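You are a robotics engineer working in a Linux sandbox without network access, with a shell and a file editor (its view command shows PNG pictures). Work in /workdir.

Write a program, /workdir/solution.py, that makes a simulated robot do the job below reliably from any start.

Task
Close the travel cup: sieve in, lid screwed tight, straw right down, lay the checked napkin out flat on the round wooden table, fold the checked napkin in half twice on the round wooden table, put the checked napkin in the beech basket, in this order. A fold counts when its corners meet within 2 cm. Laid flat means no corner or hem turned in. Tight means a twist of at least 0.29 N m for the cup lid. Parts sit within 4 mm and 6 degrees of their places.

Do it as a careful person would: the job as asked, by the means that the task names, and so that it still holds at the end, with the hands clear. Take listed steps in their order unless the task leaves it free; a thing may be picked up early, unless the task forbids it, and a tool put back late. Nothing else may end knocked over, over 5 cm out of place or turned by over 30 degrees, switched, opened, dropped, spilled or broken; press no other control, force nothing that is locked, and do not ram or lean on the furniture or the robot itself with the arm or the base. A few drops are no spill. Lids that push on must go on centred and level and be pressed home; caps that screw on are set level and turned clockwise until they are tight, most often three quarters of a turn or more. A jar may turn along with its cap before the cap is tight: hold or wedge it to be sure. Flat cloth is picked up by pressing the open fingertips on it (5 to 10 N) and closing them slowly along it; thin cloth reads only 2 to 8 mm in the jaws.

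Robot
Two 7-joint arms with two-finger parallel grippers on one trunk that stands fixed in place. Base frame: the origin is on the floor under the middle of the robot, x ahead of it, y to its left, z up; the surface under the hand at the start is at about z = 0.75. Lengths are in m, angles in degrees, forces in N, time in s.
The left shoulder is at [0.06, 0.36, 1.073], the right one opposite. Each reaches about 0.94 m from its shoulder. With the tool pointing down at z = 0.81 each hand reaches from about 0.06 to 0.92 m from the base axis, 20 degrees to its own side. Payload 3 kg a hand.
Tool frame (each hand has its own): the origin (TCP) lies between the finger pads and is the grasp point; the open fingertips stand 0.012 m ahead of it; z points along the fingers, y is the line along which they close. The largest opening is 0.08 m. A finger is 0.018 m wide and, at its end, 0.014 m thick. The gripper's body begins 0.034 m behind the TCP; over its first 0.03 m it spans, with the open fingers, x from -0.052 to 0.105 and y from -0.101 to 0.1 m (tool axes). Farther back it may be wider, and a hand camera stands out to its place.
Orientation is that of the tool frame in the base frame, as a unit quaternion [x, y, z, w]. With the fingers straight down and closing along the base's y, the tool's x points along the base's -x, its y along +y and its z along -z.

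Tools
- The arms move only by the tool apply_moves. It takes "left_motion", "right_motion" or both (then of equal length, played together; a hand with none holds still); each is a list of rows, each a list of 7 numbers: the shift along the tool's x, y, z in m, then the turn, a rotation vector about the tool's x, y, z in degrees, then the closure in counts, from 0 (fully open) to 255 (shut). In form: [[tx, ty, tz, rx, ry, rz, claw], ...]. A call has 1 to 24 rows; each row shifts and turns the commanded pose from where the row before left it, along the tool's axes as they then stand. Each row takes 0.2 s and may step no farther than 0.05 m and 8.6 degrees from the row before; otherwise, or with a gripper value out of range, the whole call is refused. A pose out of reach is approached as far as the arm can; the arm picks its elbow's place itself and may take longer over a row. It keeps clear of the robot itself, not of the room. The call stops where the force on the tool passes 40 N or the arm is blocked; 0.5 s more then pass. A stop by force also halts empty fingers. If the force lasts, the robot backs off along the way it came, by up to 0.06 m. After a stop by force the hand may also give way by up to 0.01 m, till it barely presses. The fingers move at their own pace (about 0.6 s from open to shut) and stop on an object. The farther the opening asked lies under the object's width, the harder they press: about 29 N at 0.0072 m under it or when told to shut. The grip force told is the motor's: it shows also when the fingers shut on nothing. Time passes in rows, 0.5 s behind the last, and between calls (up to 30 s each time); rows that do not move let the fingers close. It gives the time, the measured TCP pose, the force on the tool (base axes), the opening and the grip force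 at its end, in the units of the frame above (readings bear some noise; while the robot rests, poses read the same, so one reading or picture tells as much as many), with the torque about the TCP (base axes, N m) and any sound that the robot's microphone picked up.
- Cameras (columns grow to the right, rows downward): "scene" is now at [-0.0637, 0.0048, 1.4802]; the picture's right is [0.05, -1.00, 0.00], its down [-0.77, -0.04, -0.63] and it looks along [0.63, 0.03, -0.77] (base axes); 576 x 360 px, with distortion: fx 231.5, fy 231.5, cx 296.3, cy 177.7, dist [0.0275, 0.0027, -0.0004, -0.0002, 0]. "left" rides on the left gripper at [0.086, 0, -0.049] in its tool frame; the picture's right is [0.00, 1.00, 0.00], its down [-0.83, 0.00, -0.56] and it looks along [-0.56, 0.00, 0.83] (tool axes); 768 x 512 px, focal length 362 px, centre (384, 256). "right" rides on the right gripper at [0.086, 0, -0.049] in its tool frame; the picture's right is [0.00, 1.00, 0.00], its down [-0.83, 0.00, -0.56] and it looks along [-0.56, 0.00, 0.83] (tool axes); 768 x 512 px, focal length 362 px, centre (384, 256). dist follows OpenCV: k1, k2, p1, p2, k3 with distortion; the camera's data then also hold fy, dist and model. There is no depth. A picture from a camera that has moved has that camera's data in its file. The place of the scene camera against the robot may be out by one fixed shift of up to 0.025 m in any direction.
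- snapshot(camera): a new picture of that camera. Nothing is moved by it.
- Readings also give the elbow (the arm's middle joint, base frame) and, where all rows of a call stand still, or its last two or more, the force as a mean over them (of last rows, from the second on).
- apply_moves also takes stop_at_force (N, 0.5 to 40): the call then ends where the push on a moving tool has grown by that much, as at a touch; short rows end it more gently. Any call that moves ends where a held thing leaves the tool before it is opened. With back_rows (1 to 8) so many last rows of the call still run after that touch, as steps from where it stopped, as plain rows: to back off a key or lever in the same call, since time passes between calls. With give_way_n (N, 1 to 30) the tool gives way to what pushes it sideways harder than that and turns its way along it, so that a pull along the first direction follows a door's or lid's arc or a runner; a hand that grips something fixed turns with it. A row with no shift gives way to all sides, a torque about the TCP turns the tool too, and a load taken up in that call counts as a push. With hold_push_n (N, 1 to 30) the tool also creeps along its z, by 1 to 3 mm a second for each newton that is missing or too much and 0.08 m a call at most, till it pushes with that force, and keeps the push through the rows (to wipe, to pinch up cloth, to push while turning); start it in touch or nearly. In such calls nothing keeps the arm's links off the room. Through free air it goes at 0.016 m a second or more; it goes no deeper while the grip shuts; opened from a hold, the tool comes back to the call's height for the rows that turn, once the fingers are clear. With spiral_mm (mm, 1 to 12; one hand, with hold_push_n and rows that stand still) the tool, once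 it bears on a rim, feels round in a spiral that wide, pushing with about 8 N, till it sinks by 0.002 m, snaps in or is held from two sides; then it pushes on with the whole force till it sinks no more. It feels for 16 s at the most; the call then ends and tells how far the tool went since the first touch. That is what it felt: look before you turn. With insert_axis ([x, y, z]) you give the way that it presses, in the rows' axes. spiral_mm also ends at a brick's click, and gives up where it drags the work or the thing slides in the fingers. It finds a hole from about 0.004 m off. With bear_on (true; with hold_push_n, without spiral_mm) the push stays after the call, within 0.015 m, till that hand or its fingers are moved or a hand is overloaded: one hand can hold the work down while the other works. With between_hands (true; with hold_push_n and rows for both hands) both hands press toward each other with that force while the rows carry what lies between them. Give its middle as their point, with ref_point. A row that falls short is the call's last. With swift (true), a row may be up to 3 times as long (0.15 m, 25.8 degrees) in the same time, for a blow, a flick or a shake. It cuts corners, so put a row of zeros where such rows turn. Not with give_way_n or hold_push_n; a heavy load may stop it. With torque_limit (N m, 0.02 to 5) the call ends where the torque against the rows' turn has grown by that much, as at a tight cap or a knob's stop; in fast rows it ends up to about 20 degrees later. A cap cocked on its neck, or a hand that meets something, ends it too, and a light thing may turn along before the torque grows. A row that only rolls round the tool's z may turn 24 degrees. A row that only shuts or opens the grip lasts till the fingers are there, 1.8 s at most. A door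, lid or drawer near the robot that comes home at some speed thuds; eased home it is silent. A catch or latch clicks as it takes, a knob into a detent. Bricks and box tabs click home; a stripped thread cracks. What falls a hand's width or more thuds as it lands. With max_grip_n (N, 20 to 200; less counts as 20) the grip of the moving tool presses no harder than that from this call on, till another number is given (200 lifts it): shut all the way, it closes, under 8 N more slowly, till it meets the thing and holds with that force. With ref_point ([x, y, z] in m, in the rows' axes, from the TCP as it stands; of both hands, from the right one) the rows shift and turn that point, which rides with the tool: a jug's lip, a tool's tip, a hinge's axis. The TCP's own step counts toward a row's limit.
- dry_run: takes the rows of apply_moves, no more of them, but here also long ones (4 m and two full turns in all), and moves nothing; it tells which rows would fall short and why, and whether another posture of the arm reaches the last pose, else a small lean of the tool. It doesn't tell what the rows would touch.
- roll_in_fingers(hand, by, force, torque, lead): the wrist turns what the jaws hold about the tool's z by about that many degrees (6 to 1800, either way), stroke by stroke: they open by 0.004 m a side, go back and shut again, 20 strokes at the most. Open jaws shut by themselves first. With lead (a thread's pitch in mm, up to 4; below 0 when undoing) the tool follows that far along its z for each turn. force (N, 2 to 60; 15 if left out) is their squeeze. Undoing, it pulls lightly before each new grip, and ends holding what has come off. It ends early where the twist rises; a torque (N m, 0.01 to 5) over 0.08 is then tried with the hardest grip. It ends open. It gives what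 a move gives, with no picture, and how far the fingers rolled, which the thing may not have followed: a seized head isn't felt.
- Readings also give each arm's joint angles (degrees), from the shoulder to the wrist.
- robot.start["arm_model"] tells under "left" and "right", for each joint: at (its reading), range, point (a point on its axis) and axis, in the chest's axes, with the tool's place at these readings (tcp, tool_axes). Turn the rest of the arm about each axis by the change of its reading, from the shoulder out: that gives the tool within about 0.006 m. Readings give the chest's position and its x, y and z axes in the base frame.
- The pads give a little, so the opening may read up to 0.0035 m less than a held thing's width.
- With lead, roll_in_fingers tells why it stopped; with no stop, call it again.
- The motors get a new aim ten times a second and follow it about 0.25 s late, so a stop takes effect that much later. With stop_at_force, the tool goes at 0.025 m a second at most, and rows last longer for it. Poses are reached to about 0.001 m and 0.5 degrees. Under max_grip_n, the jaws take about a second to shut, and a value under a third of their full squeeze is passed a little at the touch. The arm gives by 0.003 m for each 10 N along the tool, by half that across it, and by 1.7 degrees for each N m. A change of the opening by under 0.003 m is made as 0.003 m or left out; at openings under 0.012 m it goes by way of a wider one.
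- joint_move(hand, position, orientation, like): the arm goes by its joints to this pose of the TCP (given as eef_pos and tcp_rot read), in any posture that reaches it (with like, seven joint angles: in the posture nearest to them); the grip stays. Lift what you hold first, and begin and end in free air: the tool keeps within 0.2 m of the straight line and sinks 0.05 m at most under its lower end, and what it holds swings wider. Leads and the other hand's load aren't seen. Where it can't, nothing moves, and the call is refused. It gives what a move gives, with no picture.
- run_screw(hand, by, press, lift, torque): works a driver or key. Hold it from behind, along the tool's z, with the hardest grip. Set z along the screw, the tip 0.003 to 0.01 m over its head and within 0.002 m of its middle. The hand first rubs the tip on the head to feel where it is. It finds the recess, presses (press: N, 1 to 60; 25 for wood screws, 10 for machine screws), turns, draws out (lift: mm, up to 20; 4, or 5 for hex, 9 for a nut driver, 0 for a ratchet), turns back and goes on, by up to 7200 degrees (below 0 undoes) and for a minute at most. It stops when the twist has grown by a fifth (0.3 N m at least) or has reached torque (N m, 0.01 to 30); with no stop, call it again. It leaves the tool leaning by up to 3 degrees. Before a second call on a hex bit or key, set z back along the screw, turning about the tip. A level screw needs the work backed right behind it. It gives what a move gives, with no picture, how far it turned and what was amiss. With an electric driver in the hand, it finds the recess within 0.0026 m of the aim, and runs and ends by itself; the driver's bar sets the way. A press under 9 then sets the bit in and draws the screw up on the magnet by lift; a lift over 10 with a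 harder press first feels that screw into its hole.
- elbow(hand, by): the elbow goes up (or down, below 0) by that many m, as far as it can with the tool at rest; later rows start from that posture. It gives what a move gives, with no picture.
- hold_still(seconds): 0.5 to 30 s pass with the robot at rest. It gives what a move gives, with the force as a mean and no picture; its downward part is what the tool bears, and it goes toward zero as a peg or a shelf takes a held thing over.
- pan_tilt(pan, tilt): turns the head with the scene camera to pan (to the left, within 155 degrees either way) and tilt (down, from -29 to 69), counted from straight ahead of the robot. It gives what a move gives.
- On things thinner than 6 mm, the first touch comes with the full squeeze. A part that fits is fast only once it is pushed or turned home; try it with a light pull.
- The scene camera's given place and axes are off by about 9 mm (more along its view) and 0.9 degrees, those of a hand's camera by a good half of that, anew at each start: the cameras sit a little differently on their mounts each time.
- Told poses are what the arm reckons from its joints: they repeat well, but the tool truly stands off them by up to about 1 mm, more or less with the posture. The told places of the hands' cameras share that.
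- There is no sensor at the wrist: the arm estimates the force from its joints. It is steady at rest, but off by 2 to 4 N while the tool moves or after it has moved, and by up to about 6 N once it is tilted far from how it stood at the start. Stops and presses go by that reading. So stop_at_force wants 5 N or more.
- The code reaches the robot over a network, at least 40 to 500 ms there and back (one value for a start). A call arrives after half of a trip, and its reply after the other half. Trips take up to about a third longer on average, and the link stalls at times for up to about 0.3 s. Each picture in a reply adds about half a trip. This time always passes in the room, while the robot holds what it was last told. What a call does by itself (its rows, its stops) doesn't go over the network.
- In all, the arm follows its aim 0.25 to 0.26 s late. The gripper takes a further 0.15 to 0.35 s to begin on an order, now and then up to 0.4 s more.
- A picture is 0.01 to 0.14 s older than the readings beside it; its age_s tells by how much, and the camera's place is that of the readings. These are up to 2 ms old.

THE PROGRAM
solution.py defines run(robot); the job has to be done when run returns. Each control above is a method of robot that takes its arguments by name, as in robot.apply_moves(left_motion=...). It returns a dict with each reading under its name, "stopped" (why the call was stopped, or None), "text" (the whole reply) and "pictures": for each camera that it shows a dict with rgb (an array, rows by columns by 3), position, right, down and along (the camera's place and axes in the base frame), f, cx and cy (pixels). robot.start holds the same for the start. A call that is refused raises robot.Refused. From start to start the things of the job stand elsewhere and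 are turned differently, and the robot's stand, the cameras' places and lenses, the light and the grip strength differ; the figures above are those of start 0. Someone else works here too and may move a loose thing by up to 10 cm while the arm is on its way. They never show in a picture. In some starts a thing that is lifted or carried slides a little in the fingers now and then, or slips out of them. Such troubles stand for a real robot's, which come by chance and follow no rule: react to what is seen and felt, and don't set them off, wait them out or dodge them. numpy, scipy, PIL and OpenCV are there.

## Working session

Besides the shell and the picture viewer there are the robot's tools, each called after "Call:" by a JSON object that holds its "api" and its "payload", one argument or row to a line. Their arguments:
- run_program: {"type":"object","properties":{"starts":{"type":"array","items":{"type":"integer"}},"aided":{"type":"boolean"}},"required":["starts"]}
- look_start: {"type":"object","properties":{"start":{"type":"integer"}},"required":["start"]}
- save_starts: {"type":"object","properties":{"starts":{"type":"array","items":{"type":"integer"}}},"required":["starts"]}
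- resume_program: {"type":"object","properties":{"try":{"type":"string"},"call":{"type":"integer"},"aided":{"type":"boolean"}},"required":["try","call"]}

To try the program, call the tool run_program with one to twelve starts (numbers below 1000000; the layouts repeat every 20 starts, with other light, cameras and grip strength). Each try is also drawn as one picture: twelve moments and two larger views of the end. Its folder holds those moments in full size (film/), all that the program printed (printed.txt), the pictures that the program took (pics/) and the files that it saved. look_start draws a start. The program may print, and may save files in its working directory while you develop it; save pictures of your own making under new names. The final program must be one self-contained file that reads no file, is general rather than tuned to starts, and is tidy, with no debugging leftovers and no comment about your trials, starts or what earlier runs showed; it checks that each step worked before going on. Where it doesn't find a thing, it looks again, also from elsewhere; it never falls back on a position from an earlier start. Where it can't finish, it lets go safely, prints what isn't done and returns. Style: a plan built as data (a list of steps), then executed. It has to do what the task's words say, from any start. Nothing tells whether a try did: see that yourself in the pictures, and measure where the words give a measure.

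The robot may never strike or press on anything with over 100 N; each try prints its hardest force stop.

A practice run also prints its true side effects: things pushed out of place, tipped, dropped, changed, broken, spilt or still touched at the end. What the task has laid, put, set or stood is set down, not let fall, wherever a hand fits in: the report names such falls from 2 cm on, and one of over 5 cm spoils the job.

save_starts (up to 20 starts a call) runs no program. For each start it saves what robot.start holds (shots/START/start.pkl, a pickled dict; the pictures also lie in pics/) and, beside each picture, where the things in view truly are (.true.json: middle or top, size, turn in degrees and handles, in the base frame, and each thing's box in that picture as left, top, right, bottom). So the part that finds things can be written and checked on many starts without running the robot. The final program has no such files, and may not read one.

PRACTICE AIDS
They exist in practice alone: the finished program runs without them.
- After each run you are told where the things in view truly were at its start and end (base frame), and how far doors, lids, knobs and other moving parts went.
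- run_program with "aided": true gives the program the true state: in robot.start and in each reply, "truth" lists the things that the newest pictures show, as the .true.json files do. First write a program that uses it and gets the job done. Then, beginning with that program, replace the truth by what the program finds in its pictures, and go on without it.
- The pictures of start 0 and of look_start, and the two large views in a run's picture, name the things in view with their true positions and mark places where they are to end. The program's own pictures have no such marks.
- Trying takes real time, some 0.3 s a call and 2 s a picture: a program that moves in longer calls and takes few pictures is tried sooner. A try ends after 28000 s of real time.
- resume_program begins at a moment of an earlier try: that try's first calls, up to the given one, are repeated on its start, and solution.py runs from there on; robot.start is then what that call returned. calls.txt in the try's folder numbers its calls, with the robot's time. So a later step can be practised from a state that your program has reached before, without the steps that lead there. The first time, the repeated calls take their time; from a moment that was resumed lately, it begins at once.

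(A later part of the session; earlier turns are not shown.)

```bash
cd /workdir; cat src/d_napkin.py; sed -n 1,300p src/h_cloth.py
```

```text
# ---------------------------------------------------------------- the napkin

NAPKIN = 0.33
CHECK = NAPKIN / 10
STRIPE = 0.0112

Corner = namedtuple("Corner", "tip inward white_hems doubt")
# A place on the outline, the way out there, and how far the top layer ends short of it.
Hem = namedtuple("Hem", "place outward short")


def band(inside, white_hem):
    """Whether the checks are green this far inside a hem of that kind."""
    return inside % CHECK > STRIPE if white_hem else inside % CHECK < CHECK - STRIPE


class Napkin:
    """The napkin as one view shows it: its outline at height z, counter-clockwise in 1 mm steps."""

    def __init__(self, view, near, others=(), z=TABLE + 0.001, colour=pale):
        self.view, self.z = view, z
        ground = grid(at(near, z), 0.35, 0.001)
        pixels = view.pixels(ground)
        free = view.shows(pixels, others).astype(np.uint8)
        checks = cv2.morphologyEx(free & (view.read(green, pixels) > 0.035), cv2.MORPH_OPEN, np.ones((3, 3)))
        if checks.sum() < 1500:
            raise Failed("the napkin is not in view")
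        away, tone = cv2.distanceTransform(1 - checks, cv2.DIST_L2, 5), view.read(colour, pixels)
        wood = np.median(tone[(free > 0) & (away > 18) & (away < 40)])
        cloth = ndimage.binary_fill_holes((free > 0) & (away < 17) & (tone > wood + 0.035))
        labels, count = ndimage.label(cv2.morphologyEx(cloth.astype(np.uint8), cv2.MORPH_OPEN, np.ones((2, 2))))
        cloth = labels == 1 + np.argmax(ndimage.sum(checks, labels, range(1, count + 1)))
        rim = max(cv2.findContours(cloth.astype(np.uint8), cv2.RETR_EXTERNAL, cv2.CHAIN_APPROX_NONE)[0], key=len)
        rim = ndimage.gaussian_filter1d(ground[rim[:, 0, 1], rim[:, 0, 0]], 1.0, axis=0, mode="wrap")
        run = np.r_[0, np.cumsum(length(np.diff(rim, axis=0)))]
        self.outline = np.stack([np.interp(np.arange(0, run[-1], 0.001), run, column) for column in rim.T], 1)
        self.normals = np.cross(normed(np.roll(self.outline, -6, 0) - np.roll(self.outline, 6, 0)), UP)
        self.area, self.middle = cloth.sum() * 1e-6, ground[cloth].mean(0)
        self.whole = view.shows(view.pixels(self.middle + 1.03 * (self.outline - self.middle))).all()
        self.green_level = 0.45 * np.median(view.read(green, pixels)[cloth & (checks > 0)])
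        labels, count = ndimage.label(ndimage.binary_erosion(cloth & self.is_green(ground), iterations=2))
        sizes = np.bincount(labels.ravel())[1:]
        self.checks = int(np.sum((sizes > 130) & (sizes < 650)))

    def is_green(self, points):
        return self.view.read(green, self.view.pixels(points)) > self.green_level

    def corners(self):
        """The napkin's own corners that lie open: square, sharp, and with the checks running along their hems."""
        outline, found = self.outline, []
        ahead, behind = np.roll(outline, -15, 0) - outline, np.roll(outline, 15, 0) - outline
        angles = (heading(behind.T) - heading(ahead.T)) % 360
        for i in np.nonzero((angles == ndimage.minimum_filter1d(angles, 31, mode="wrap")) & (angles < 130))[0]:
            hems = [outline[(i + way * np.arange(4, 26)) % len(outline)] for way in (1, -1)]
            ways = [np.linalg.svd(hem - hem.mean(0))[2][0] for hem in hems]
            ways = [way * np.sign(way @ (hem.mean(0) - outline[i])) for way, hem in zip(ways, hems)]
            back = np.linalg.lstsq(np.stack([ways[0], -ways[1]], 1), hems[1].mean(0) - hems[0].mean(0), rcond=None)[0]
            tip = hems[0].mean(0) + back[0] * ways[0]
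            s, t = np.meshgrid(*[np.arange(0.003, 0.029, 0.001)] * 2)
            seen = self.is_green(tip + s[..., None] * ways[0] + t[..., None] * ways[1])
            wrong, white = min((np.mean(seen != (band(s, a) & band(t, b))), a + b) for a in (0, 1) for b in (0, 1))
            doubt = wrong + abs(ways[0] @ ways[1] - 0.08) / 2 + 30 * length(outline - tip).min()
            found.append(Corner(tip, heading(ways[0] + ways[1]), white, doubt))
        return sorted(found, key=lambda corner: corner.doubt)

    def has_white_hem(self, outward):
        """Whether the hem that faces this way is the white one, rather than the hem opposite."""
        shares = [self.is_green(self.outline[self.normals @ way > 0.9] - 0.005 * way).mean() for way in (outward, -outward)]
        return shares[0] < shares[1]

    def seam(self, point, along, across, from_white, checks=2, middle=0.0):
        """How far along from a point, near `middle`, the pattern starts anew as at a white hem or as at a green one.

        The stripes are read over so many checks' length round the point, on a band that runs across from it.
        """
        s, t = np.meshgrid(np.arange(-0.5, 0.5, 0.01) * checks * CHECK, np.arange(0.003, 0.029, 0.001))
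        pixels = self.view.pixels(point + s[..., None] * along + t[..., None] * across)
        tone = np.ma.masked_array(self.view.read(green, pixels), ~self.view.shows(pixels))
        pallor = (tone.mean(1, keepdims=True) - tone).filled(0)
        stripe = np.angle(np.sum(pallor * np.exp(2j * np.pi * s / CHECK))) / (2 * np.pi) * CHECK
        return wrap(stripe + (-0.5 if from_white else 0.5) * STRIPE, middle, CHECK)

    def top_corner(self, tip, inward, white_hems):
        """The corner of the top layer near a corner of the outline, and how well the checks there bear it out.

        `inward` holds the azimuths that lead in from the layer's two hems, `white_hems` the kinds of these.
        """
        s, t = np.meshgrid(np.arange(-0.004, 0.125, 0.001), np.arange(-0.008, 0.09, 0.001), indexing="ij")
        u, v = s[:70, :70] - s.min(), t[:70, :70] - t.min()
        fade = np.exp(-np.hypot(u, v) / 0.04)
        checks = np.float32(((band(u, white_hems[0]) & band(v, white_hems[1])) - 0.5) * fade / fade.sum())
        best = (-np.inf, None, 0.0)
        for skews in itertools.product((-6, 0, 6), repeat=2):
            points = tip + s[..., None] * unit(inward[0] + skews[0]) + t[..., None] * unit(inward[1] + skews[1])
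            agree = 0.5 + 2 * cv2.matchTemplate(np.float32(self.is_green(points) - 0.5), checks, cv2.TM_CCORR)
            worth = agree - 3.5 * s[:len(agree), :1]
            cell = np.unravel_index(worth.argmax(), worth.shape)
            best = max(best, (worth[cell], points[cell], agree[cell]), key=lambda found: found[0])
        return best[1:]

    def hems(self, tip, inward, white_hems):
        """How the layers meet at the two hems next to a corner of the outline."""
        top, support = self.top_corner(tip, inward, white_hems)
        if support < 0.7:
            raise Failed("the top layer's corner is not to be seen")
        ways = [unit(azimuth) for azimuth in inward]
        places = [self.edge(top + 0.02 * way + 0.016 * other, -way) for way, other in (ways, ways[::-1])]
        return [Hem(place, -way, (top - place) @ way) for place, way in zip(places, ways)]

    def edge(self, point, outward, band=0.008):
        """The outline's farthest place from `point` in a direction."""
        offsets = self.outline - point
        near = (np.abs(offsets @ np.cross(UP, outward)) < band) & (offsets @ outward > 0)
        if not near.any():
            raise Failed("the napkin does not lie where it should")
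        return at(point + np.percentile(offsets[near] @ outward, 75) * outward, self.z)

    def tip(self, near, outward, within=0.04):
        """The outline's outermost point near a place, or None where it cannot be seen."""
        points = self.outline[length((self.outline - near)[:, :2]) < within]
        if not len(points):
            return None
        tip = points[(points @ outward).argmax()]
        clear = self.view.shows(self.view.pixels(tip + circles((0.004, 0.0), count=8))).all()
        return tip if clear and length((tip - near)[:2]) < within - 0.003 else None

    def quad(self, azimuth):
        """Where the four sides meet: far left, far right, near right and near left, looking along the azimuth."""
        box = cv2.minAreaRect((self.outline[:, :2] * 1000).astype(np.float32))
        forward, lines = wrap(box[2], azimuth, 90), []
        for side in range(4):
            outward, along = unit(forward + 90 - 90 * side), unit(forward - 90 * side)
            out, run = self.outline @ outward, self.outline @ along
            keep = (self.normals @ outward > 0.85) & (out > out.max() - 0.04)
            if keep.sum() < 40:
                raise Failed("the napkin has no straight sides")
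            slope, offset = np.polyfit(run[keep], out[keep], 1)
            lines.append(np.r_[(outward - slope * along)[:2], offset])
        pairs = np.array([[lines[side], lines[(side + 1) % 4]] for side in range(4)])
        return np.array([at(np.linalg.solve(pair[:, :2], pair[:, 2]), self.z) for pair in pairs])


# ---------------------------------------------------------------- the napkin's steps

TOUCH = TABLE + 0.016
HELD = TABLE + 0.028
HALF = NAPKIN / 2
BASKET_FLOOR = TABLE + 0.005


def square_outline(long, wide):
    corners = rectangle(long, wide, 0.001)
    return np.vstack([corners[::8], hull(corners, corners[:, :2], 40)[0]])


def best_choice(cost, bounds):
    return differential_evolution(cost, bounds, popsize=8, maxiter=40, tol=0, atol=3e-5, polish=False, seed=0).x


def side_by_side(middle, z, azimuth, half, pitch=0.0, splay=0.0, **more):
    """Waypoints for both hands, abreast of each other and with their cameras outward.

    `pitch` leans the fingers forward; `splay` leans the wrists apart, the right one 3 degrees less than the left.
    """
    forward, left = unit(azimuth), unit(azimuth + 90)
    leans = {"left": -splay * left, "right": max(splay - 3, 0) * left}
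    return {hand: dict(to=at(middle + SIDE[hand] * half * left, z), azimuth=azimuth + 90 * SIDE[hand],
                       lean=pitch * forward + leans[hand], **more) for hand in HANDS}


def by_hand(*stages):
    """Turn stages that give each hand a waypoint into a list of waypoints for each hand."""
    return {hand: [stage[hand] for stage in stages] for hand in stages[0]}


class NapkinWork:
    """Flattens, folds and stows the napkin.

    The work is done in a lane: the free square of the table that lies nearest to the robot.
    """

    CORNER_INSET, CORNER_SPAN = 0.013, 0.04
    PINCH_INSET, PINCH_SPAN, PINCH_PUSH = 0.011, 0.06, 12
    END_INSET, END_SPAN, END_PUSH, END_TILT = 0.015, 0.078, 22, 0.7
    SHORT_FLAP, LONG_FLAP, CARRY = 0.048, 0.068, 0.055
    STROKE_PUSH, DRAW_PUSH, DRAW_TILT = 14, 12, 0.8
    OVERHANG, EDGE_LEAN, EDGE_GAP = 0.044, 50, 0.012

    def __init__(self, arms, scene):
        self.arms, self.scene = arms, scene
        self.centre, self.azimuth, self.seen, self.white = None, 0.0, None, {}
        self.fold_azimuth, self.loose_corner, self.floor, self.elbow = 0.0, None, TABLE, ELBOW_UP

    # -- looking

    def lane(self, along, across=0.0, z=TABLE):
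        return at(self.centre + along * unit(self.azimuth) + across * unit(self.azimuth + 90), z)

    def choose_lane(self):
        square, near = square_outline(NAPKIN, NAPKIN), self.scene.napkin_place

        def cost(choice):
            gap = self.scene.free(placed(square, np.r_[choice[:2], 0, 0, 0, choice[2]])).min()
            return -min(gap, 0.012) + 0.02 * length(choice[:2]) + 1e-4 * abs(choice[2])

        choice = best_choice(cost, [(near[0] - 0.15, near[0] + 0.15), (near[1] - 0.2, near[1] + 0.2), (-20, 20)])
        self.centre, self.azimuth = at(choice, TABLE), choice[2]

    def napkin_in(self, view, height=0.001):
        others, colour = (self.scene.bodies().values(), pale) if self.floor == TABLE else ((), unwooden)
        return Napkin(view, self.scene.napkin_place, others, self.floor + height, colour)

    def look(self, target=None, distance=0.42, height=0.001):
        """Look down on the whole napkin with the right hand, from elsewhere if the first view misses some of it."""
        target = self.lane(0) if target is None else at(target, TABLE)
        self.keep_left_clear()
        self.set_elbow(ELBOW_UP)
        self.seen = None
        for farther in (0.0, 0.05, 0.12):
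            sight = looking_at(target, distance + farther, self.azimuth + 180, 24, 10)
            view = self.scene.view_from("right", dict(sight, jaws=OPEN))
            for name in ("tray", "basket", "lid"):
                self.scene.watch(view, name)
            try:
                self.seen = self.napkin_in(view, height)
            except Failed:
                continue
            target = self.scene.napkin_place = self.seen.middle
            if self.seen.whole:
                break
        if self.seen is None:
            raise Failed("the napkin is not to be seen")
        return self.seen

    def keep_left_clear(self):
        rest = self.lane(-0.15, 0.41, 1.0)
        if self.arms.place("left")[1] < rest[1] - 0.02:
            self.scene.travel("left", dict(to=rest, azimuth=90, lean=LEVEL, jaws=OPEN))

    def set_elbow(self, elbow):
        if elbow != self.elbow:
            self.scene.travel("right", dict(to=(0.47, -0.46, 1.0), azimuth=270, lean=LEVEL, jaws=OPEN))
            self.arms.swing("right", elbow)
            self.elbow = elbow

    # -- handling

    def land(self, spots, push=8):
        """Set the fingertips down on their spots."""
        for hand, spot in spots.items():
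            self.scene.travel(hand, dict(spot, z=TABLE + 0.085))
        self.arms.move({hand: [dict(z=spot["to"][2] + 0.02), dict(z=spot["to"][2], rows=2)]
                        for hand, spot in spots.items()})
        self.arms.press({hand: [dict(rows=4)] for hand in spots}, push)

    def slide(self, spot, azimuth, jaws, *way):
        """Draw the cloth over the table under the right hand's fingertips."""
        self.land({"right": dict(to=at(spot, TOUCH), azimuth=azimuth, lean=LEVEL, jaws=jaws)})
        self.arms.press({"right": [*way, dict(rows=1)]}, 8.5, step=0.012, turn=4)
        self.arms.go("right", dict(z=TABLE + 0.07))

    def take_up(self, spots, closing, push):
        """Land, close the jaws along the cloth and lift it a little; `closing` gives a hand's next waypoints.

        Where a hand gets no hold, the cloth is spread out again.
        """
        arms = self.arms
        self.land(spots)
        for _ in range(4):
            if not arms.feel({hand: closing(hand) for hand in spots}, hold_push_n=push, max_grip_n=20):
                break
        arms.each(spots, dict(z=HELD, lean=LEVEL), dict(rows=2), max_grip_n=200)
        if not self.holds_cloth(spots):
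            self.spread(spots)
            raise Failed("the fingers get no hold on the cloth")

    def spread(self, spots):
        """Put the gathered cloth down and open the jaws along it, back to the spots where they landed."""
        arms = self.arms
        arms.move({hand: [dict(z=spot["to"][2] + 0.003, lean=spot["lean"], rows=2)] for hand, spot in spots.items()})
        arms.press({hand: [dict(rows=3), dict(to=spot["to"][:2], jaws=spot["jaws"], rows=10), dict(rows=2)]
                    for hand, spot in spots.items()}, 8)
        arms.each(spots, dict(z=TABLE + 0.07))

    def holds_cloth(self, hands=HANDS):
        return all(0.0008 < self.arms.width(hand) < 0.012 for hand in hands)

    def check_grip(self, hands=HANDS):
        if not self.holds_cloth(hands):
            raise Failed("the cloth has slipped out of the jaws")

    def scoop(self, hems, inward, span, push=12, tilt=2, z=TOUCH):
        """Take hems: one finger pins the cloth while the other comes from the bare table and gathers it."""
        def closing(hand):
            left = max(self.arms.width(hand) - 0.013, 0)
            gather = dict(jaws=0.013 if left else 0, by=left / 2 * inward, rows=1 + int(left / 0.0045))
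            return [gather, dict(jaws=0, by=0.004 * inward * (self.arms.width(hand) > 0.005)), dict(rows=2)]

        spots = {}
        for hand, hem in hems.items():
            spot = reaching(hand, at(hem + (span / 2 - 0.003) * inward, z), heading(inward) + 90 * SIDE[hand],
                            np.cross(inward, UP), 0.004)
            spots[hand] = dict(spot, lean=spot["lean"] + tilt * inward, jaws=span)
        self.take_up(spots, closing, push)

    def draw_top(self, hem):
        """Pin the lower layers at a hem with one finger and draw the top layer up to it with the other."""
        way, obstacles = min(hem.short - 0.004, 0.04), self.scene.obstacles()
        place = at(hem.place - (hem.short + 0.019) / 2 * hem.outward, TOUCH + 0.001)
        spots = [reaching("right", place, heading(hem.outward) + turn, np.cross(hem.outward, UP), 0.004)
                 for turn in (-90, 90)]
        spots = [dict(spot, lean=spot["lean"] - self.DRAW_TILT * hem.outward, jaws=hem.short + 0.014) for spot in spots]
        spot = max(spots, key=lambda spot: min(clearance(obstacles, spot), 0.006)
                   - 1e-5 * abs(wrap(spot["azimuth"] - MID_AZIMUTH["right"])))
        if clearance(obstacles, spot) > 0.003:
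            self.land({"right": spot}, self.DRAW_PUSH)
            draw = dict(jaws=spot["jaws"] - way, by=way / 2 * hem.outward, rows=1 + int(way / 0.003))
            self.arms.feel({"right": [draw, dict(rows=2)]}, hold_push_n=self.DRAW_PUSH, max_grip_n=20)
            self.arms.go("right", dict(by=0.05 * UP))

    def even_out(self, hems):
        """Draw the top layer out wherever it ends short; `hems` looks how the layers meet."""
        for _ in range(3):
            hem = max(hems(), key=lambda hem: hem.short)
            if hem.short < 0.014:
                break
            self.draw_top(hem)

    def between_hands(self):
        """The middle between the hands, the direction square to their line, and half their spacing."""
        left, right = map(self.arms.place, HANDS)
        return (left + right) / 2, heading(left - right) - 90, length(left - right) / 2

    def carrying(self, keys, step, hinged=False):
        """Waypoints for both hands through keys of (middle, height, azimuth, half spacing), leaning as reach asks."""
        keys = np.array([np.r_[middle[:2], rest] for middle, *rest in keys])
        ways = {hand: [] for hand in HANDS}
        for before, after in zip(keys, keys[1:]):
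            count = 1 + int((length((after - before)[:3]) + 0.003 * abs(after - before)[3]) / step)
            for key in np.linspace(before, after, count + 1)[1:]:
                for hand, pose in side_by_side(at(key), *key[2:]).items():
                    ways[hand].append(reaching(hand, pose["to"], pose["azimuth"], unit(key[3]) if hinged else None))
        return ways

    def carry(self, *keys, step=0.025, hinged=False):
        self.arms.move(self.carrying(keys, step, hinged), step=1.5 * step)
        self.check_grip()

    def lift_off(self):
        self.arms.move({hand: [dict(by=0.05 * UP), dict(by=0.09 * UP + 0.04 * unit(self.azimuth + 135 * SIDE[hand]))]
                        for hand in HANDS})

    # -- laying it out flat

    def open_corner(self, napkin, hand, partner=None):
        """The open corner that suits a hand best; with a partner, one that shares a hem with it."""
        corners = [corner for corner in napkin.corners() if corner.doubt < 0.45
                   and (partner is None or (corner.white_hems - partner.white_hems) % 2)]
        if not corners:
            raise Failed("no corner of the napkin lies open")
        return min(corners, key=lambda corner: length(corner.tip - self.lane(-HALF, SIDE[hand] * HALF)) + corner.doubt / 3)

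    def draw_out(self, napkin):
        """Draw a corner out of the heap, to where the left hand can take it."""
        corner, toward = self.open_corner(napkin, "left"), unit(self.azimuth + 105)
        spot = corner.tip + 0.028 * unit(corner.inward)
        least = 0.11 if napkin.area < 0.6 * NAPKIN ** 2 else 0.0
        way = next((way for way in np.arange(least, 0.3, 0.005) if spare_reach(
            "left", dict(to=spot + way * toward + 0.01 * UP, azimuth=60, lean=LEVEL)) > 0.012), least)
        if way:
            self.slide(spot, corner.inward - 90, 0.012, dict(by=way * toward))
        return bool(way)

    def take_corner(self, hand, corner):
        inward = corner.inward + 45 * SIDE[hand]
        self.scoop({hand: corner.tip + self.CORNER_INSET * unit(inward - 90 * SIDE[hand])}, unit(inward), self.CORNER_SPAN)

    def drape(self):
        """Lift the held hem till the napkin hangs free, then lay it down from its far hem toward the robot."""
        arms, azimuth, half = self.arms, self.azimuth, HALF - self.CORNER_INSET
        middle, start, now = self.between_hands()
        top = (self.lane(-0.06), TABLE + 0.37, azimuth)
        self.carry((middle, HELD, start, now), (middle, TABLE + 0.05, start, min(now, half - 0.012)),
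                   (self.lane(-0.07), TABLE + 0.17, azimuth, half - 0.012), (*top, half - 0.012), step=0.03)
        arms.feel(self.carrying([(*top, half - 0.012), (*top, half + 0.002)], 0.025), stop_at_force=5)
        half, far = self.between_hands()[2] - 0.002, 0.17
        while spare_reach("left", reaching("left", self.lane(far, half, TABLE + 0.31), 90)) < 0.003:
            far -= 0.005
        curve = [(self.lane(far - back), TABLE + height, azimuth, half) for back, height in (
            (0, 0.335), (0.003, 0.30), (0.135, 0.195), (0.24, 0.095), (0.298, 0.05), (0.313, 0.035))]
        self.carry((*top, half), curve[0], step=0.03)
        arms.each(HANDS, dict(rows=3))
        self.carry(*curve)
        arms.each(HANDS, dict(jaws=0.06, by=-0.025 * unit(azimuth), rows=5), dict(rows=1), dict(z=TABLE + 0.06), step=0.01)
        self.lift_off()

    def flatten(self):
        self.choose_lane()
        napkin = self.look()
        if self.draw_out(napkin):
            napkin = self.look()
        first = self.open_corner(napkin, "left")
        near = self.open_corner(napkin, "right", first).tip
        self.scene.travel("right", dict(to=self.lane(-0.02, -0.2, 1.0), azimuth=self.azimuth + 230))
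        self.take_corner("left", first)
        for _ in range(3):
            view = self.scene.view_from("right", looking_at(at(near, TABLE), 0.30, self.azimuth + 230, 20, 8))
            second = self.open_corner(self.napkin_in(view), "right", first)
            with suppress(Failed):
                self.take_corner("right", second)
                break
        self.check_grip()
        self.drape()
        far_left, far_right = self.look().quad(self.azimuth)[:2]
        far, forward = (far_left + far_right) / 2, unit(self.azimuth)
        pull = self.lane(HALF) - far
        pull += max(0.02 - pull @ forward, 0) * forward
        skew = wrap(heading(far_left - far_right) - 90 - self.azimuth)
        self.slide(far - 0.03 * forward, self.azimuth + 180, OPEN, dict(by=at(pull), turn=-skew, rows=2))

    def is_flat(self):
        napkin = self.look()
        tips = np.array([corner.tip for corner in napkin.corners() if corner.doubt < 0.6]).reshape(-1, 3)
        quad = napkin.quad(self.azimuth)
        sharp = all(length(tips - corner).min(initial=1) < 0.0135 for corner in quad)
        return sharp and napkin.checks >= 98 and length(quad - np.roll(quad, 1, 0)).min() > NAPKIN - 0.015

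    # -- the first fold

    def midline_spots(self, napkin):
        """Where the hands pinch the two ends of the line that halves the napkin."""
        far_left, far_right, near_right, near_left = napkin.quad(self.azimuth)
        left, back = normed(far_left + near_left - far_right - near_right), normed(near_left - far_left)
        self.white = {"far": napkin.has_white_hem(-back), "left": napkin.has_white_hem(left)}
        ends = {}
        for hand, far, near in (("left", far_left, near_left), ("right", far_right, near_right)):
            outward, along = SIDE[hand] * left, normed(near - far)
            end = napkin.edge((far + near) / 2 - 0.04 * outward, outward)
            ends[hand] = end + napkin.seam(end, along, -outward, self.white["far"]) * along
        left = normed(ends["left"] - ends["right"])
        return {hand: dict(to=at(end - self.PINCH_INSET * SIDE[hand] * left, TOUCH + 0.001),
```

```bash
cd /workdir; sed -n 300,623p src/h_cloth.py; cat tmp/x38.py tmp/x39.py
```

```text
        return {hand: dict(to=at(end - self.PINCH_INSET * SIDE[hand] * left, TOUCH + 0.001),
                           azimuth=heading(SIDE[hand] * left), lean=LEVEL, jaws=self.PINCH_SPAN)
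                for hand, end in ends.items()}

    def margins(self, stages, obstacles):
        """The least reach to spare and the least room from the things about that the hands have at these waypoints."""
        poses = [pair for stage in stages for pair in stage.items()]
        return min(spare_reach(*pair) for pair in poses), min(clearance(obstacles, pose) for _, pose in poses)

    def tent_curve(self, along, across, skew):
        """The keys by which the napkin, hanging from its midline, is laid down that far from the usual place."""
        azimuth, hang = self.azimuth + skew, HALF - self.PINCH_SPAN / 2 + 0.012
        end = self.lane(along - hang - 0.01, across)
        sweep = [(hang + 0.04, hang + 0.045), (hang + 0.04, hang + 0.015)]
        slope = [(height + 0.016, height) for height in np.linspace(hang - 0.012, 0.045, 6)]
        return [(end + ahead * unit(azimuth), TABLE + height, azimuth)
                for ahead, height in [*sweep, *slope, (0.01, 0.03), (0, 0.022)]]

    def tent_cost(self, along, across, skew, obstacles):
        curve = self.tent_curve(along, across, skew)
        end, _, azimuth = curve[-1]
        stages = [{hand: dict(reaching(hand, pose["to"], pose["azimuth"], unit(azimuth)), jaws=0)
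                   for hand, pose in side_by_side(*key, HALF - self.PINCH_INSET).items()} for key in curve]
        pitches = np.array([pose["lean"] @ unit(azimuth) for stage in stages for pose in stage.values()])
        strip = placed(square_outline(HALF, NAPKIN), np.r_[end + 0.055 * unit(azimuth), 0, 0, azimuth])
        gap = min(*self.margins(stages, obstacles), self.scene.free(strip, 0.015).min())
        return (-min(gap, 0.008) + 0.01 * (abs(along) + abs(across))
                + 1e-4 * (abs(skew) + 0.5 * pitches.max() - 2 * min(pitches.min() + 8, 0)))

    def fold_once(self):
        """Lift the napkin by its midline, so that both halves hang alike, and lay it down toward the robot."""
        arms, forward, obstacles = self.arms, unit(self.azimuth), self.scene.obstacles()
        spots = self.midline_spots(self.seen)
        back = max(np.arange(0, 0.1, 0.005), key=lambda back: min(0.003, *self.margins(
            [{hand: dict(spot, to=spot["to"] - back * forward) for hand, spot in spots.items()}], obstacles)) - back / 15)
        if back:
            spot = self.seen.quad(self.azimuth)[2:].mean(0) + 0.03 * forward
            while min(spare_reach("right", dict(to=at(spot - back * forward, TOUCH), azimuth=180, lean=LEVEL)),
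                      self.scene.free(spot - back * forward)) < 0.005:
                spot += 0.005 * forward
            self.slide(spot, self.azimuth + 180, OPEN, dict(by=-back * forward, rows=2))
            spots = self.midline_spots(self.look())
        curve = self.tent_curve(*best_choice(lambda choice: self.tent_cost(*choice, obstacles),
                                             [(-0.03, 0.06), (-0.03, 0.03), (-12, 12)]))
        self.take_up(dict(reversed(spots.items())), lambda hand: [dict(jaws=0), dict(rows=2)], self.PINCH_PUSH)
        middle, start, half = self.between_hands()
        curve, half = [(*key, half - 0.0005) for key in curve], half - 0.0005
        forward = unit(curve[0][2])
        self.carry((middle, HELD, start, half), (middle, curve[0][1], start, half), curve[0], step=0.02, hinged=True)
        arms.each(HANDS, dict(rows=3))
        self.carry(*curve, step=0.015, hinged=True)
        arms.each(HANDS, dict(jaws=0.03, by=-0.013 * forward - 0.001 * UP, rows=3),
                  dict(by=-self.PINCH_SPAN / 3 * forward + 0.003 * UP, rows=2), dict(z=TABLE + 0.05), step=0.012)
        self.lift_off()
        self.fold_azimuth, self.scene.napkin_place = curve[0][2] + 90, curve[-1][0] + HALF / 3 * forward
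        self.even_out(self.strip_hems)

    def strip_hems(self):
        """How the layers meet at the two open corners of the napkin folded once."""
        napkin, white = self.look(self.scene.napkin_place, 0.35, 0.002), self.white
        _, far, near, _ = napkin.quad(self.fold_azimuth)
        along = self.fold_azimuth = heading(far - near)
        return (napkin.hems(far, (along + 90, along + 180), (white["far"], white["left"]))
                + napkin.hems(near, (along + 90, along), (white["far"], not white["left"])))

    def is_folded_once(self):
        short = max(hem.short for hem in self.strip_hems())
        quad = self.seen.quad(self.fold_azimuth)
        far, right, near, _ = length(quad - np.roll(quad, -1, 0))
        return short < 0.02 and right < NAPKIN + 0.022 and max(far, near) < HALF + 0.022 and self.seen.checks >= 45

    # -- the second fold

    def fold_stages(self, near, azimuth, drag):
        """The hands' waypoints that matter when the strip's end at `near` is scooped, drawn back and carried over."""
        half, start, end = HALF / 2 + 0.005 - self.END_INSET, self.LONG_FLAP - drag, NAPKIN - drag - self.SHORT_FLAP
        stages = [(-0.005, TOUCH, 0, 0, 0), (0.036, TOUCH, 0, 0, OPEN), (start, HELD, -8, 6, 0),
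                  (start + self.CARRY, HELD + self.CARRY, 0, 6, 0), (end - 0.075, TOUCH + self.CARRY, 0, 6, 0),
                  (end, TOUCH, 6, 3, 0), (end + 0.02, TOUCH, 8, 3, 0.04), (end + 0.02, TOUCH + 0.05, 8, 3, 0.04)]
        return [side_by_side(near + along * unit(azimuth), z, azimuth, half, pitch, splay, jaws=jaws)
                for along, z, pitch, splay, jaws in stages]

    def fold_cost(self, middle, azimuth, drag, obstacles):
        forward = unit(azimuth)
        strip = placed(square_outline(NAPKIN + 0.01, HALF + 0.005), np.r_[middle, 0, 0, azimuth])
        end = middle + (HALF / 2 - drag) * forward
        packet = placed(square_outline(HALF + 0.01, HALF + 0.01), np.r_[end, 0, 0, azimuth])
        reach, room = self.margins(self.fold_stages(middle - HALF * forward, azimuth, drag), obstacles)
        gaps = np.minimum([self.scene.free(np.vstack([strip, packet])).min(), reach, room - 0.008], 0.008)
        return -gaps.sum() + 0.025 * drag - 0.018 * middle[0] + 1e-4 * abs(azimuth - self.azimuth)

    def glide(self, outline, start, goal, grip_turn, overhang=0.02):
        """Slide the folded cloth past the things about; `start` and `goal` each give its middle and its azimuth."""
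        way, turn = [], goal[1] - start[1]
        for share in np.linspace(0, 1, 10)[1:]:
            straight = start[0] + share * (goal[0] - start[0])
            places = grid(straight, 0.06 * (share < 1), 0.004).reshape(-1, 3)
            turned = placed(outline, [0, 0, 0, 0, 0, start[1] + share * turn])
            gaps = self.scene.free(places[:, None] + turned, overhang).min(1)
            worth = np.minimum(gaps, 0.012) - 0.1 * length(places - straight)
            way.append(dict(to=places[worth.argmax(), :2], turn=turn / 9))
        self.slide(start[0], start[1] + grip_turn, OPEN, *way)

    def turn_strip(self, napkin):
        """Turn the strip end on to the robot and slide it to where both hands can fold it."""
        obstacles = self.scene.obstacles()
        obstacles = obstacles[length((obstacles - self.centre)[:, :2]) < 0.35]
        along, across, skew, _ = best_choice(
            lambda c: self.fold_cost(self.lane(c[0], c[1]), self.azimuth + c[2], c[3], obstacles),
            [(-0.04, 0.12), (-0.09, 0.09), (-12, 12), (0, 0.2)])
        start = (napkin.quad(self.fold_azimuth).mean(0), self.fold_azimuth)
        goal = self.scene.napkin_place, self.fold_azimuth = self.lane(along, across), self.azimuth + skew
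        self.glide(square_outline(NAPKIN + 0.01, HALF + 0.005), start, goal, 270)

    def fold_twice(self):
        """Take the strip's near end by both corners and lay it on the far end."""
        self.turn_strip(self.seen)
        far = self.take_end(self.look())
        self.carry_over(far)
        grips = self.lay_flap(far)
        self.loose_corner = far["right"]
        self.keep_left_clear()
        for share in (0.5, 0.96, 0):
            grip, corner = ((1 - share) * places["right"] + share * places["left"] for places in (grips, far))
            self.unroll(grip, self.fold_azimuth, (corner - grip) @ unit(self.fold_azimuth))
        self.even_out(self.packet_hems)

    def take_end(self, napkin):
        """Scoop up the strip's near end and draw it back as far as the fold needs; returns the far corners."""
        far_left, far_right, near_right, near_left = quad = napkin.quad(self.fold_azimuth)
        azimuth = self.fold_azimuth = heading(far_left + far_right - near_left - near_right)
        forward, left, obstacles = unit(azimuth), unit(azimuth + 90), self.scene.obstacles()
        drag = min(np.arange(0, 0.2, 0.004), key=lambda drag: self.fold_cost(quad.mean(0), azimuth, drag, obstacles))
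        hems = {}
        for hand, corner in (("right", near_right), ("left", near_left)):
            outward = SIDE[hand] * left
            side = napkin.edge(corner + 0.04 * (forward - outward), outward, 0.035)
            hems[hand] = napkin.edge(side - self.END_INSET * outward, -forward)
        self.set_elbow(ELBOW_OUT)
        self.scoop(hems, forward, self.END_SPAN, self.END_PUSH, self.END_TILT, TOUCH + 0.001)
        middle, start, half = self.between_hands()
        self.arms.move(by_hand(side_by_side(middle - 0.3 * drag * forward, HELD, start, half - 0.0005, 0, 5),
                               side_by_side(middle - drag * forward, HELD, start, half - 0.0005, -6, 6)), step=0.015)
        self.scene.napkin_place = quad.mean(0) - drag * forward
        return {"left": far_left - drag * forward, "right": far_right - drag * forward}

    def see_far_corners(self, far):
        """Bring the far corners up to date from the hands' cameras; returns what each of them shows of the napkin."""
        self.check_grip()
        seen = {hand: self.napkin_in(self.scene.view(hand), 0.003) for hand in HANDS}
        for hand, napkin in seen.items():
            tip = napkin.tip(far[hand], unit(self.fold_azimuth + 45 * SIDE[hand]))
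            far[hand] = far[hand] if tip is None else tip
        return seen

    def carry_over(self, far):
        """Carry the held end over the strip and pin it down where a long flap would reach the far corners."""
        arms, (middle, start, half), azimuth = self.arms, self.between_hands(), self.fold_azimuth
        forward, left = unit(azimuth), unit(azimuth + 90)

        def near_goal(back, z, pitch, splay, **more):
            place = (far["left"] + far["right"]) / 2 - (self.LONG_FLAP + back) * forward
            place += ((far["right"] - place) @ left + self.END_INSET + half - 0.002) * left
            skew = np.clip(wrap(heading(far["left"] - far["right"]) - 90 - azimuth), -6, 6)
            return side_by_side(place, z, azimuth + skew, half, pitch, splay, **more)

        arms.move(by_hand(side_by_side(middle + 0.01 * forward, HELD + 0.007, start, half, -6, 6),
                          side_by_side(middle + self.CARRY * forward, HELD + self.CARRY, start, half, 0, 6),
                          near_goal(self.CARRY, TOUCH + self.CARRY, 0, 6), near_goal(0.028, TOUCH + 0.03, 4, 4),
                          {hand: dict(rows=2) for hand in HANDS}), step=0.015)
        self.see_far_corners(far)
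        arms.move(by_hand(near_goal(0.001, TOUCH + 0.005, 4, 3), near_goal(0, TOUCH + 0.003, 4, 3, rows=2)), step=0.015)
        arms.press({hand: [dict(rows=4)] for hand in HANDS}, 6)

    def flap_pull(self, hand, napkin, corner):
        """How much farther a hand should draw the held end; the checks behind its fingers tell the flap's length."""
        forward, inward = unit(self.fold_azimuth), unit(self.fold_azimuth - 90 * SIDE[hand])
        behind = at(self.arms.place(hand), TABLE + 0.004) - 0.04 * forward - 0.011 * inward
        usual = 0.04 + (self.SHORT_FLAP + self.LONG_FLAP) / 2 + 0.003
        hem = -napkin.seam(behind, -forward, inward, not self.white["left"], 1, -usual)
        pull, pose = np.clip((corner - behind) @ forward + 0.002 - hem, 0, 0.03), self.arms.waypoint(self.arms.aim[hand])
        while pull > 0 and clearance(self.scene.obstacles(), dict(pose, to=pose["to"] + (pull + 0.02) * forward)) < 0.004:
            pull = max(pull - 0.003, 0)
        return pull

    def lay_flap(self, far):
        """Draw the held end on till its hem will meet the far one and let go of it; returns where the hands were."""
        arms, forward = self.arms, unit(self.fold_azimuth)
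        for _ in range(2):
            pulls = {hand: self.flap_pull(hand, seen, far[hand]) for hand, seen in self.see_far_corners(far).items()}
            if max(pulls.values()) < 0.004:
                break
            arms.move({hand: [dict(z=TOUCH + 0.006, rows=2), dict(by=pull * forward, rows=4), dict(z=TOUCH + 0.003)]
                       for hand, pull in pulls.items()})
            arms.press({hand: [dict(rows=4)] for hand in HANDS}, 6)
        grips = {hand: arms.place(hand) for hand in HANDS}
        arms.press({hand: [dict(jaws=0.04, by=0.019 * forward + 0.001 * UP, rows=4), dict(rows=2)] for hand in HANDS}, 6)
        arms.each(HANDS, dict(z=TOUCH + 0.009, rows=2), dict(z=TOUCH + 0.06), step=0.015)
        self.lift_off()
        return grips

    def unroll(self, place, azimuth, flap):
        """Lay the gathered hem out: one finger pins the cloth while the other strokes on, and so up to the hem."""
        arms, forward, hem = self.arms, unit(azimuth), np.clip(flap - 0.008, 0.035, 0.07)

        def stance(z, behind, ahead, pitch, rows=1):
            """The waypoint with the two fingers that far ahead of the place, and leaning forward by the pitch."""
            slope, jaws = np.sin(np.radians(pitch)), ahead - behind
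            shift = (behind + jaws / 2 - 0.012 * slope) * forward + (jaws / 2 + 0.01) * abs(slope) * UP
            return dict(to=at(place, z) + shift, azimuth=azimuth - 90, lean=pitch * forward, jaws=jaws, rows=rows)

        start = (-0.05, -0.046, 0.8)
        stroke = [(-0.05, -0.015, 0.8, 4), (-0.05, 0.03, 10, 6), (-0.05, 0.03, 10), (-0.05, 0.03, 0, 3)]
        step = [(-0.05, 0.03, -5, 2), (0, 0.03, -8, 5), (0, 0.03, -8), (0, 0.03, 0.8, 2)]
        iron = [(0, hem, 0.8, 4), (0, hem, -1, 2), (0, hem, -1, 3)]
        self.land({"right": stance(TOUCH + 0.003, *start)}, self.STROKE_PUSH)
        z = arms.aim["right"][2] - stance(0, *start)["to"][2]
        arms.press({"right": [stance(z, *key) for key in stroke + step + iron]}, self.STROKE_PUSH)
        arms.go("right", dict(by=0.01 * UP), dict(z=TOUCH + 0.06))

    def packet(self):
        """Look straight down on the corner at which the napkin's own four corners lie; returns the packet's quad."""
        napkin = self.look(self.loose_corner + 0.035 * unit(self.fold_azimuth + 135), 0.32, 0.005)
        quad = napkin.quad(self.fold_azimuth)
        self.loose_corner, self.fold_azimuth = quad[1], heading(quad[3] - quad[1]) - 135
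        return quad

    def packet_hems(self):
        """How the layers meet at the loose corners of the napkin folded twice."""
        tip, white = self.packet()[1], (not self.white["left"], not self.white["far"])
        return self.seen.hems(tip, (self.fold_azimuth + 180, self.fold_azimuth + 90), white)

    def is_folded_twice(self):
        short = length([max(hem.short, 0) for hem in self.packet_hems()])
        quad = self.seen.quad(self.fold_azimuth)
        return short < 0.022 and length(quad - np.roll(quad, 1, 0)).max() < HALF + 0.03 and self.seen.checks >= 22

    # -- into the basket

    def stow(self):
        """Take the packet by its four corners together and lay it along a diagonal of the basket."""
        self.find_basket()
        edge, inward = self.slide_to_edge(self.packet())
        self.take_at_edge(edge, inward)
        self.lay_in_basket(inward)

    def find_basket(self):
        scene = self.scene
        sight = looking_at(scene.place("basket"), 0.36, self.azimuth + 180, 24, 10)
        if not scene.refind([scene.view_from("right", sight)], "basket"):
            raise Failed("the basket is not to be seen")

    def under_edge(self, edge, inward, out, height, jaws=OPEN, **more):
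        """The waypoint with the right hand's lower fingertip that far outside the table's edge and above it."""
        pose = dict(azimuth=inward + 90, lean=self.EDGE_LEAN * unit(inward), jaws=jaws, **more)
        tip = edge - out * unit(inward) + height * UP
        return dict(pose, to=tip + tool_axes(pose["azimuth"], pose["lean"]) @ (0, jaws / 2, -0.012))

    def slide_to_edge(self, quad):
        """Slide the packet till its loose corners hang over the table's edge; returns that place and the way in."""
        table, square = self.scene.place("table"), square_outline(HALF + 0.008, HALF + 0.008)
        to_middle, toward = length(quad[1] - quad.mean(0)), heading(SHOULDER["right"] - table)

        def layout(bearing, skew):
            edge, inward = table + TABLE_RADIUS * unit(bearing), bearing - 180 + skew
            return edge, inward, edge + (to_middle - self.OVERHANG) * unit(inward)

        def cost(choice):
            edge, inward, middle = layout(*choice)
            room = self.scene.free(placed(square, np.r_[middle, 0, 0, inward - 135]), 0.08).min()
            reach = spare_reach("right", self.under_edge(edge, inward, 0.045, 0))
            return -min(room, 0.012) - 0.15 * min(reach, 0.08) + 5e-5 * abs(choice[1])

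        edge, inward, middle = layout(*best_choice(cost, [(toward % 360 + 5, toward % 360 + 45), (-10, 18)]))
        start = (quad.mean(0), self.fold_azimuth)
        self.glide(square, start, (middle, wrap(inward - 135, self.fold_azimuth - 90)), 225, 0.08)
        return edge, inward

    def take_at_edge(self, edge, inward):
        """Hook the lower finger under the hanging corners, raise them and shut the jaws on them."""
        arms, at_edge = self.arms, partial(self.under_edge, edge, inward)
        self.scene.travel("right", dict(to=edge + 0.2 * UP + 0.05 * unit(inward), azimuth=inward + 90, jaws=OPEN))
        arms.swing("right", ELBOW_IN, at_edge(0.03, 0.11))
        arms.go("right", at_edge(0.045, 0.05), at_edge(0.048, -0.052), dict(rows=1))
        arms.feel({"right": [at_edge(0.007, -0.052)]}, stop_at_force=6)
        arms.go("right", at_edge(0.008, -0.03), at_edge(0.01, -0.012), at_edge(self.EDGE_GAP, 0.002), dict(rows=1),
                step=0.008)
        arms.go("right", at_edge(self.EDGE_GAP, 0.002, 0.013, rows=10), at_edge(self.EDGE_GAP, 0.002, 0), dict(rows=2),
                max_grip_n=200)
        arms.go("right", dict(by=0.04 * UP + 0.005 * unit(inward)), step=0.015)
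        self.check_grip(["right"])

    def lay_in_basket(self, inward):
        arms, basket, flap = self.arms, self.scene.place("basket"), self.OVERHANG - self.EDGE_GAP
        hang = HALF * np.sqrt(2) - flap + 0.004
        top, near = TOUCH + hang, flap - 0.105

        def laying(azimuth):
            return [reaching("right", at(basket + along * unit(azimuth), z), azimuth + 90) for along, z in (
                (0.135, top + 0.055), (0.135, top), (near + 0.025, TABLE + 0.055), (near, TABLE + 0.035))]

        azimuth = wrap(self.scene.poses["basket"][5] + 45, inward, 90)
        arms.go("right", dict(by=0.5 * hang * unit(inward), z=top + 0.05, lean=LEVEL), dict(rows=3), step=0.02)
        way = laying(azimuth)
        arms.go("right", way[0], dict(rows=4), *way[1:], step=0.015, turn=5)
        self.check_grip(["right"])
        arms.go("right", dict(jaws=0.03, by=-0.012 * unit(azimuth), rows=6), dict(rows=2), dict(z=TABLE + 0.1))
        self.floor, self.scene.napkin_place = BASKET_FLOOR, basket
        self.loose_corner, self.fold_azimuth = basket - 0.12 * unit(azimuth), azimuth - 135

    def is_stowed(self):
        if not self.is_folded_twice():
            return False
        pose = self.scene.poses["basket"]
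        inside = (self.seen.outline - pose[:3]) @ np.stack([unit(pose[5]), unit(pose[5] + 90)], 1)
        return np.abs(inside).max() < 0.114

    def let_go(self):
        """Set down whatever cloth the hands hold, open them and raise them."""
        arms = self.arms
        for hand in HANDS:
            if 0.0008 < arms.width(hand) < 0.02 and arms.aim[hand][2] > HELD + 0.03:
                arms.feel({hand: [dict(z=HELD + 0.03)]}, stop_at_force=10)
        arms.feel({hand: [dict(jaws=0.05), dict(rows=3), dict(z=max(arms.aim[hand][2], 0.88))] for hand in HANDS})

C0=[(-.05,-.046,.8),(-.05,-.015,.8,4),(-.05,.03,.8,6),(-.05,.03,.8)]
C1=[(-.05,-.046,.8),(-.05,-.015,.8,4),(-.05,.03,10,6),(-.05,.03,10)]
C2=[(-.05,-.046,.8),(-.05,-.022,.8,3),(-.05,.005,12,4),(-.05,.03,16,4),(-.05,.03,16)]
# unroll stroke, wipe (hands, height), order of strokes
V={0:(C0,'',0,'mlr'),2:(C1,'',0,'mlr'),3:(C2,'',0,'mlr'),6:(C1,'r',.016,'mlr'),8:(C0,'lr',.016,'mlr'),14:(C1,'lr',.011,'mlr'),
   1:(C1,'',0,'rlr'),4:(C0,'',0,'rlr'),5:(C2,'',0,'mlr'),9:(C1,'lr',.021,'mlr'),10:(C1,'',0,'mlr'),15:(C0,'r',.011,'mlr')}
def virtual(scene):
    ob=scene.obstacles
    def obstacles(*but):
        keep=dict(scene.poses); real=ob(*but)
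        if 'cup' not in keep: return real
        for nm,z in(('sieve',.889),('lid',.893),('straw',.948)): scene.poses[nm]=np.r_[at(scene.place('cup'),z),0,0,0]
        both=np.vstack([ob(*but),real[real[:,2]>.9]]); scene.poses.update(keep); return both
    scene.obstacles=obstacles; scene.watch=lambda *a:None
def tweak(plan,spy,arms,scene,cup,n,sid):
    unroll,wipe,height,order=V[sid]; virtual(scene); K={}
    def rel(tag,hand='right'):
        scene.view(hand); T=spy.T if spy.T is not None else np.zeros((4,3)); f=unit(K['az']); log('REL',tag,mm([[(p-T[0])@f,(p-T[0])@np.cross(UP,f),p[2]-.751] for p in T[1:]]),'A',mm((T[0]+spy.O-K['place'])@f))
    def lay_flap(place,azimuth,half):
        K.update(place=place,az=azimuth,half=half,i=0); forward=unit(azimuth)
        def hands(along,z,**more): return side_by_side(place+along*forward,z,azimuth,half,4,3,**more)
        arms.move(by_hand(hands(-.001,TOUCH+.005),hands(0,TOUCH+.003,rows=2)),step=.015)
        arms.press({h:[dict(rows=4)] for h in HANDS},6); rel('pinned')
        W=[h for h in HANDS if h[0] in wipe and clearance(scene.obstacles(),dict(hands(.075,TOUCH+.02)[h],jaws=.06))>.003]; log('WIPE',W)
        J={h:.06 if h in W else .04 for h in HANDS}
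        arms.press({h:[dict(jaws=J[h],by=(J[h]/2-.001)*forward+.001*UP,rows=5),dict(rows=2)] for h in HANDS},6); rel('open'); scene.view('left')
        if W:
            arms.move({h:[hands(.029+a,TOUCH+.004+b*height,jaws=.06,rows=2)[h] for a,b in((0,.25),(.012,.65),(.028,1),(.045,1.1))] for h in W},step=.015); rel('wiped'); scene.view('left')
        arms.move({h:[dict(by=.005*UP,rows=2),dict(z=TOUCH+.06)] for h in HANDS},step=.015)
        n.lift_off()
    def stroke(place,azimuth,stances):
        i=K['i']; K['i']+=1; forward=unit(azimuth); place=K['place']+{'m':0,'l':K['half']-.005,'r':-K['half']}[order[i]]*unit(azimuth+90)
        def stance(z,behind,ahead,pitch,rows=1):
            slope,jaws=np.sin(np.radians(pitch)),ahead-behind
            shift=(behind+jaws/2-.012*slope)*forward+(jaws/2+.01)*abs(slope)*UP
            return dict(to=at(place,z)+shift,azimuth=azimuth-90,lean=pitch*forward,jaws=jaws,rows=rows)
        n.land({'right':stance(TOUCH+.003,*unroll[0])},n.STROKE_PUSH); rel(order[i]+'0')
        z=arms.aim['right'][2]-stance(0,*unroll[0])['to'][2]
        for j,part in enumerate((unroll[1:2],unroll[2:],n.IRON)):
            arms.press({'right':[stance(z,*k) for k in part]},n.STROKE_PUSH); z=arms.aim['right'][2]-stance(0,*part[-1])['to'][2]; rel(order[i]+str(j+1))
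        arms.go('right',dict(by=.01*UP),dict(z=TOUCH+.06)); rel(order[i]+'up')
        if i<2: scene.view_from('right',looking_at(K['place']+.02*forward,.24,270,10,10))
    def cg(hands=HANDS):
        if not all(.0008<arms.width(h)<.016 for h in hands): raise Failed('the cloth is not in the jaws')
        if n.loose_corner is not None: scene.view('right')
    take=n.take_at_edge
    def tk(edge,inward):
        log('EDGE',mm(edge-spy.O),round(inward)); scene.view_from('right',looking_at(edge+.03*unit(inward),.3,inward+90,24,10)); take(edge,inward)
    n.lay_flap,n.stroke,n.check_grip,n.take_at_edge=lay_flap,stroke,cg,tk
    return plan
def run(robot): practise(robot,tweak,skip=SKIP)
SKIP=('sieve','lid','straw','even')

def tweak(plan,spy,arms,scene,cup,n,sid):
    take=n.take_up
    def tk(spots,closing,push):
        take(spots,closing,push)
        if any(f.name=='fold_once' for f in traceback.extract_stack()): scene.view('left'); scene.view('right')
    n.take_up=tk
    if sid in AGAIN:
        i=next(i for i,s in enumerate(plan) if 'flat' in s.name); plan.insert(i,plan[i])
    return plan
AGAIN=(3,8,14)
SKIP=()
def run(robot): practise(robot,tweak,skip=SKIP)
```

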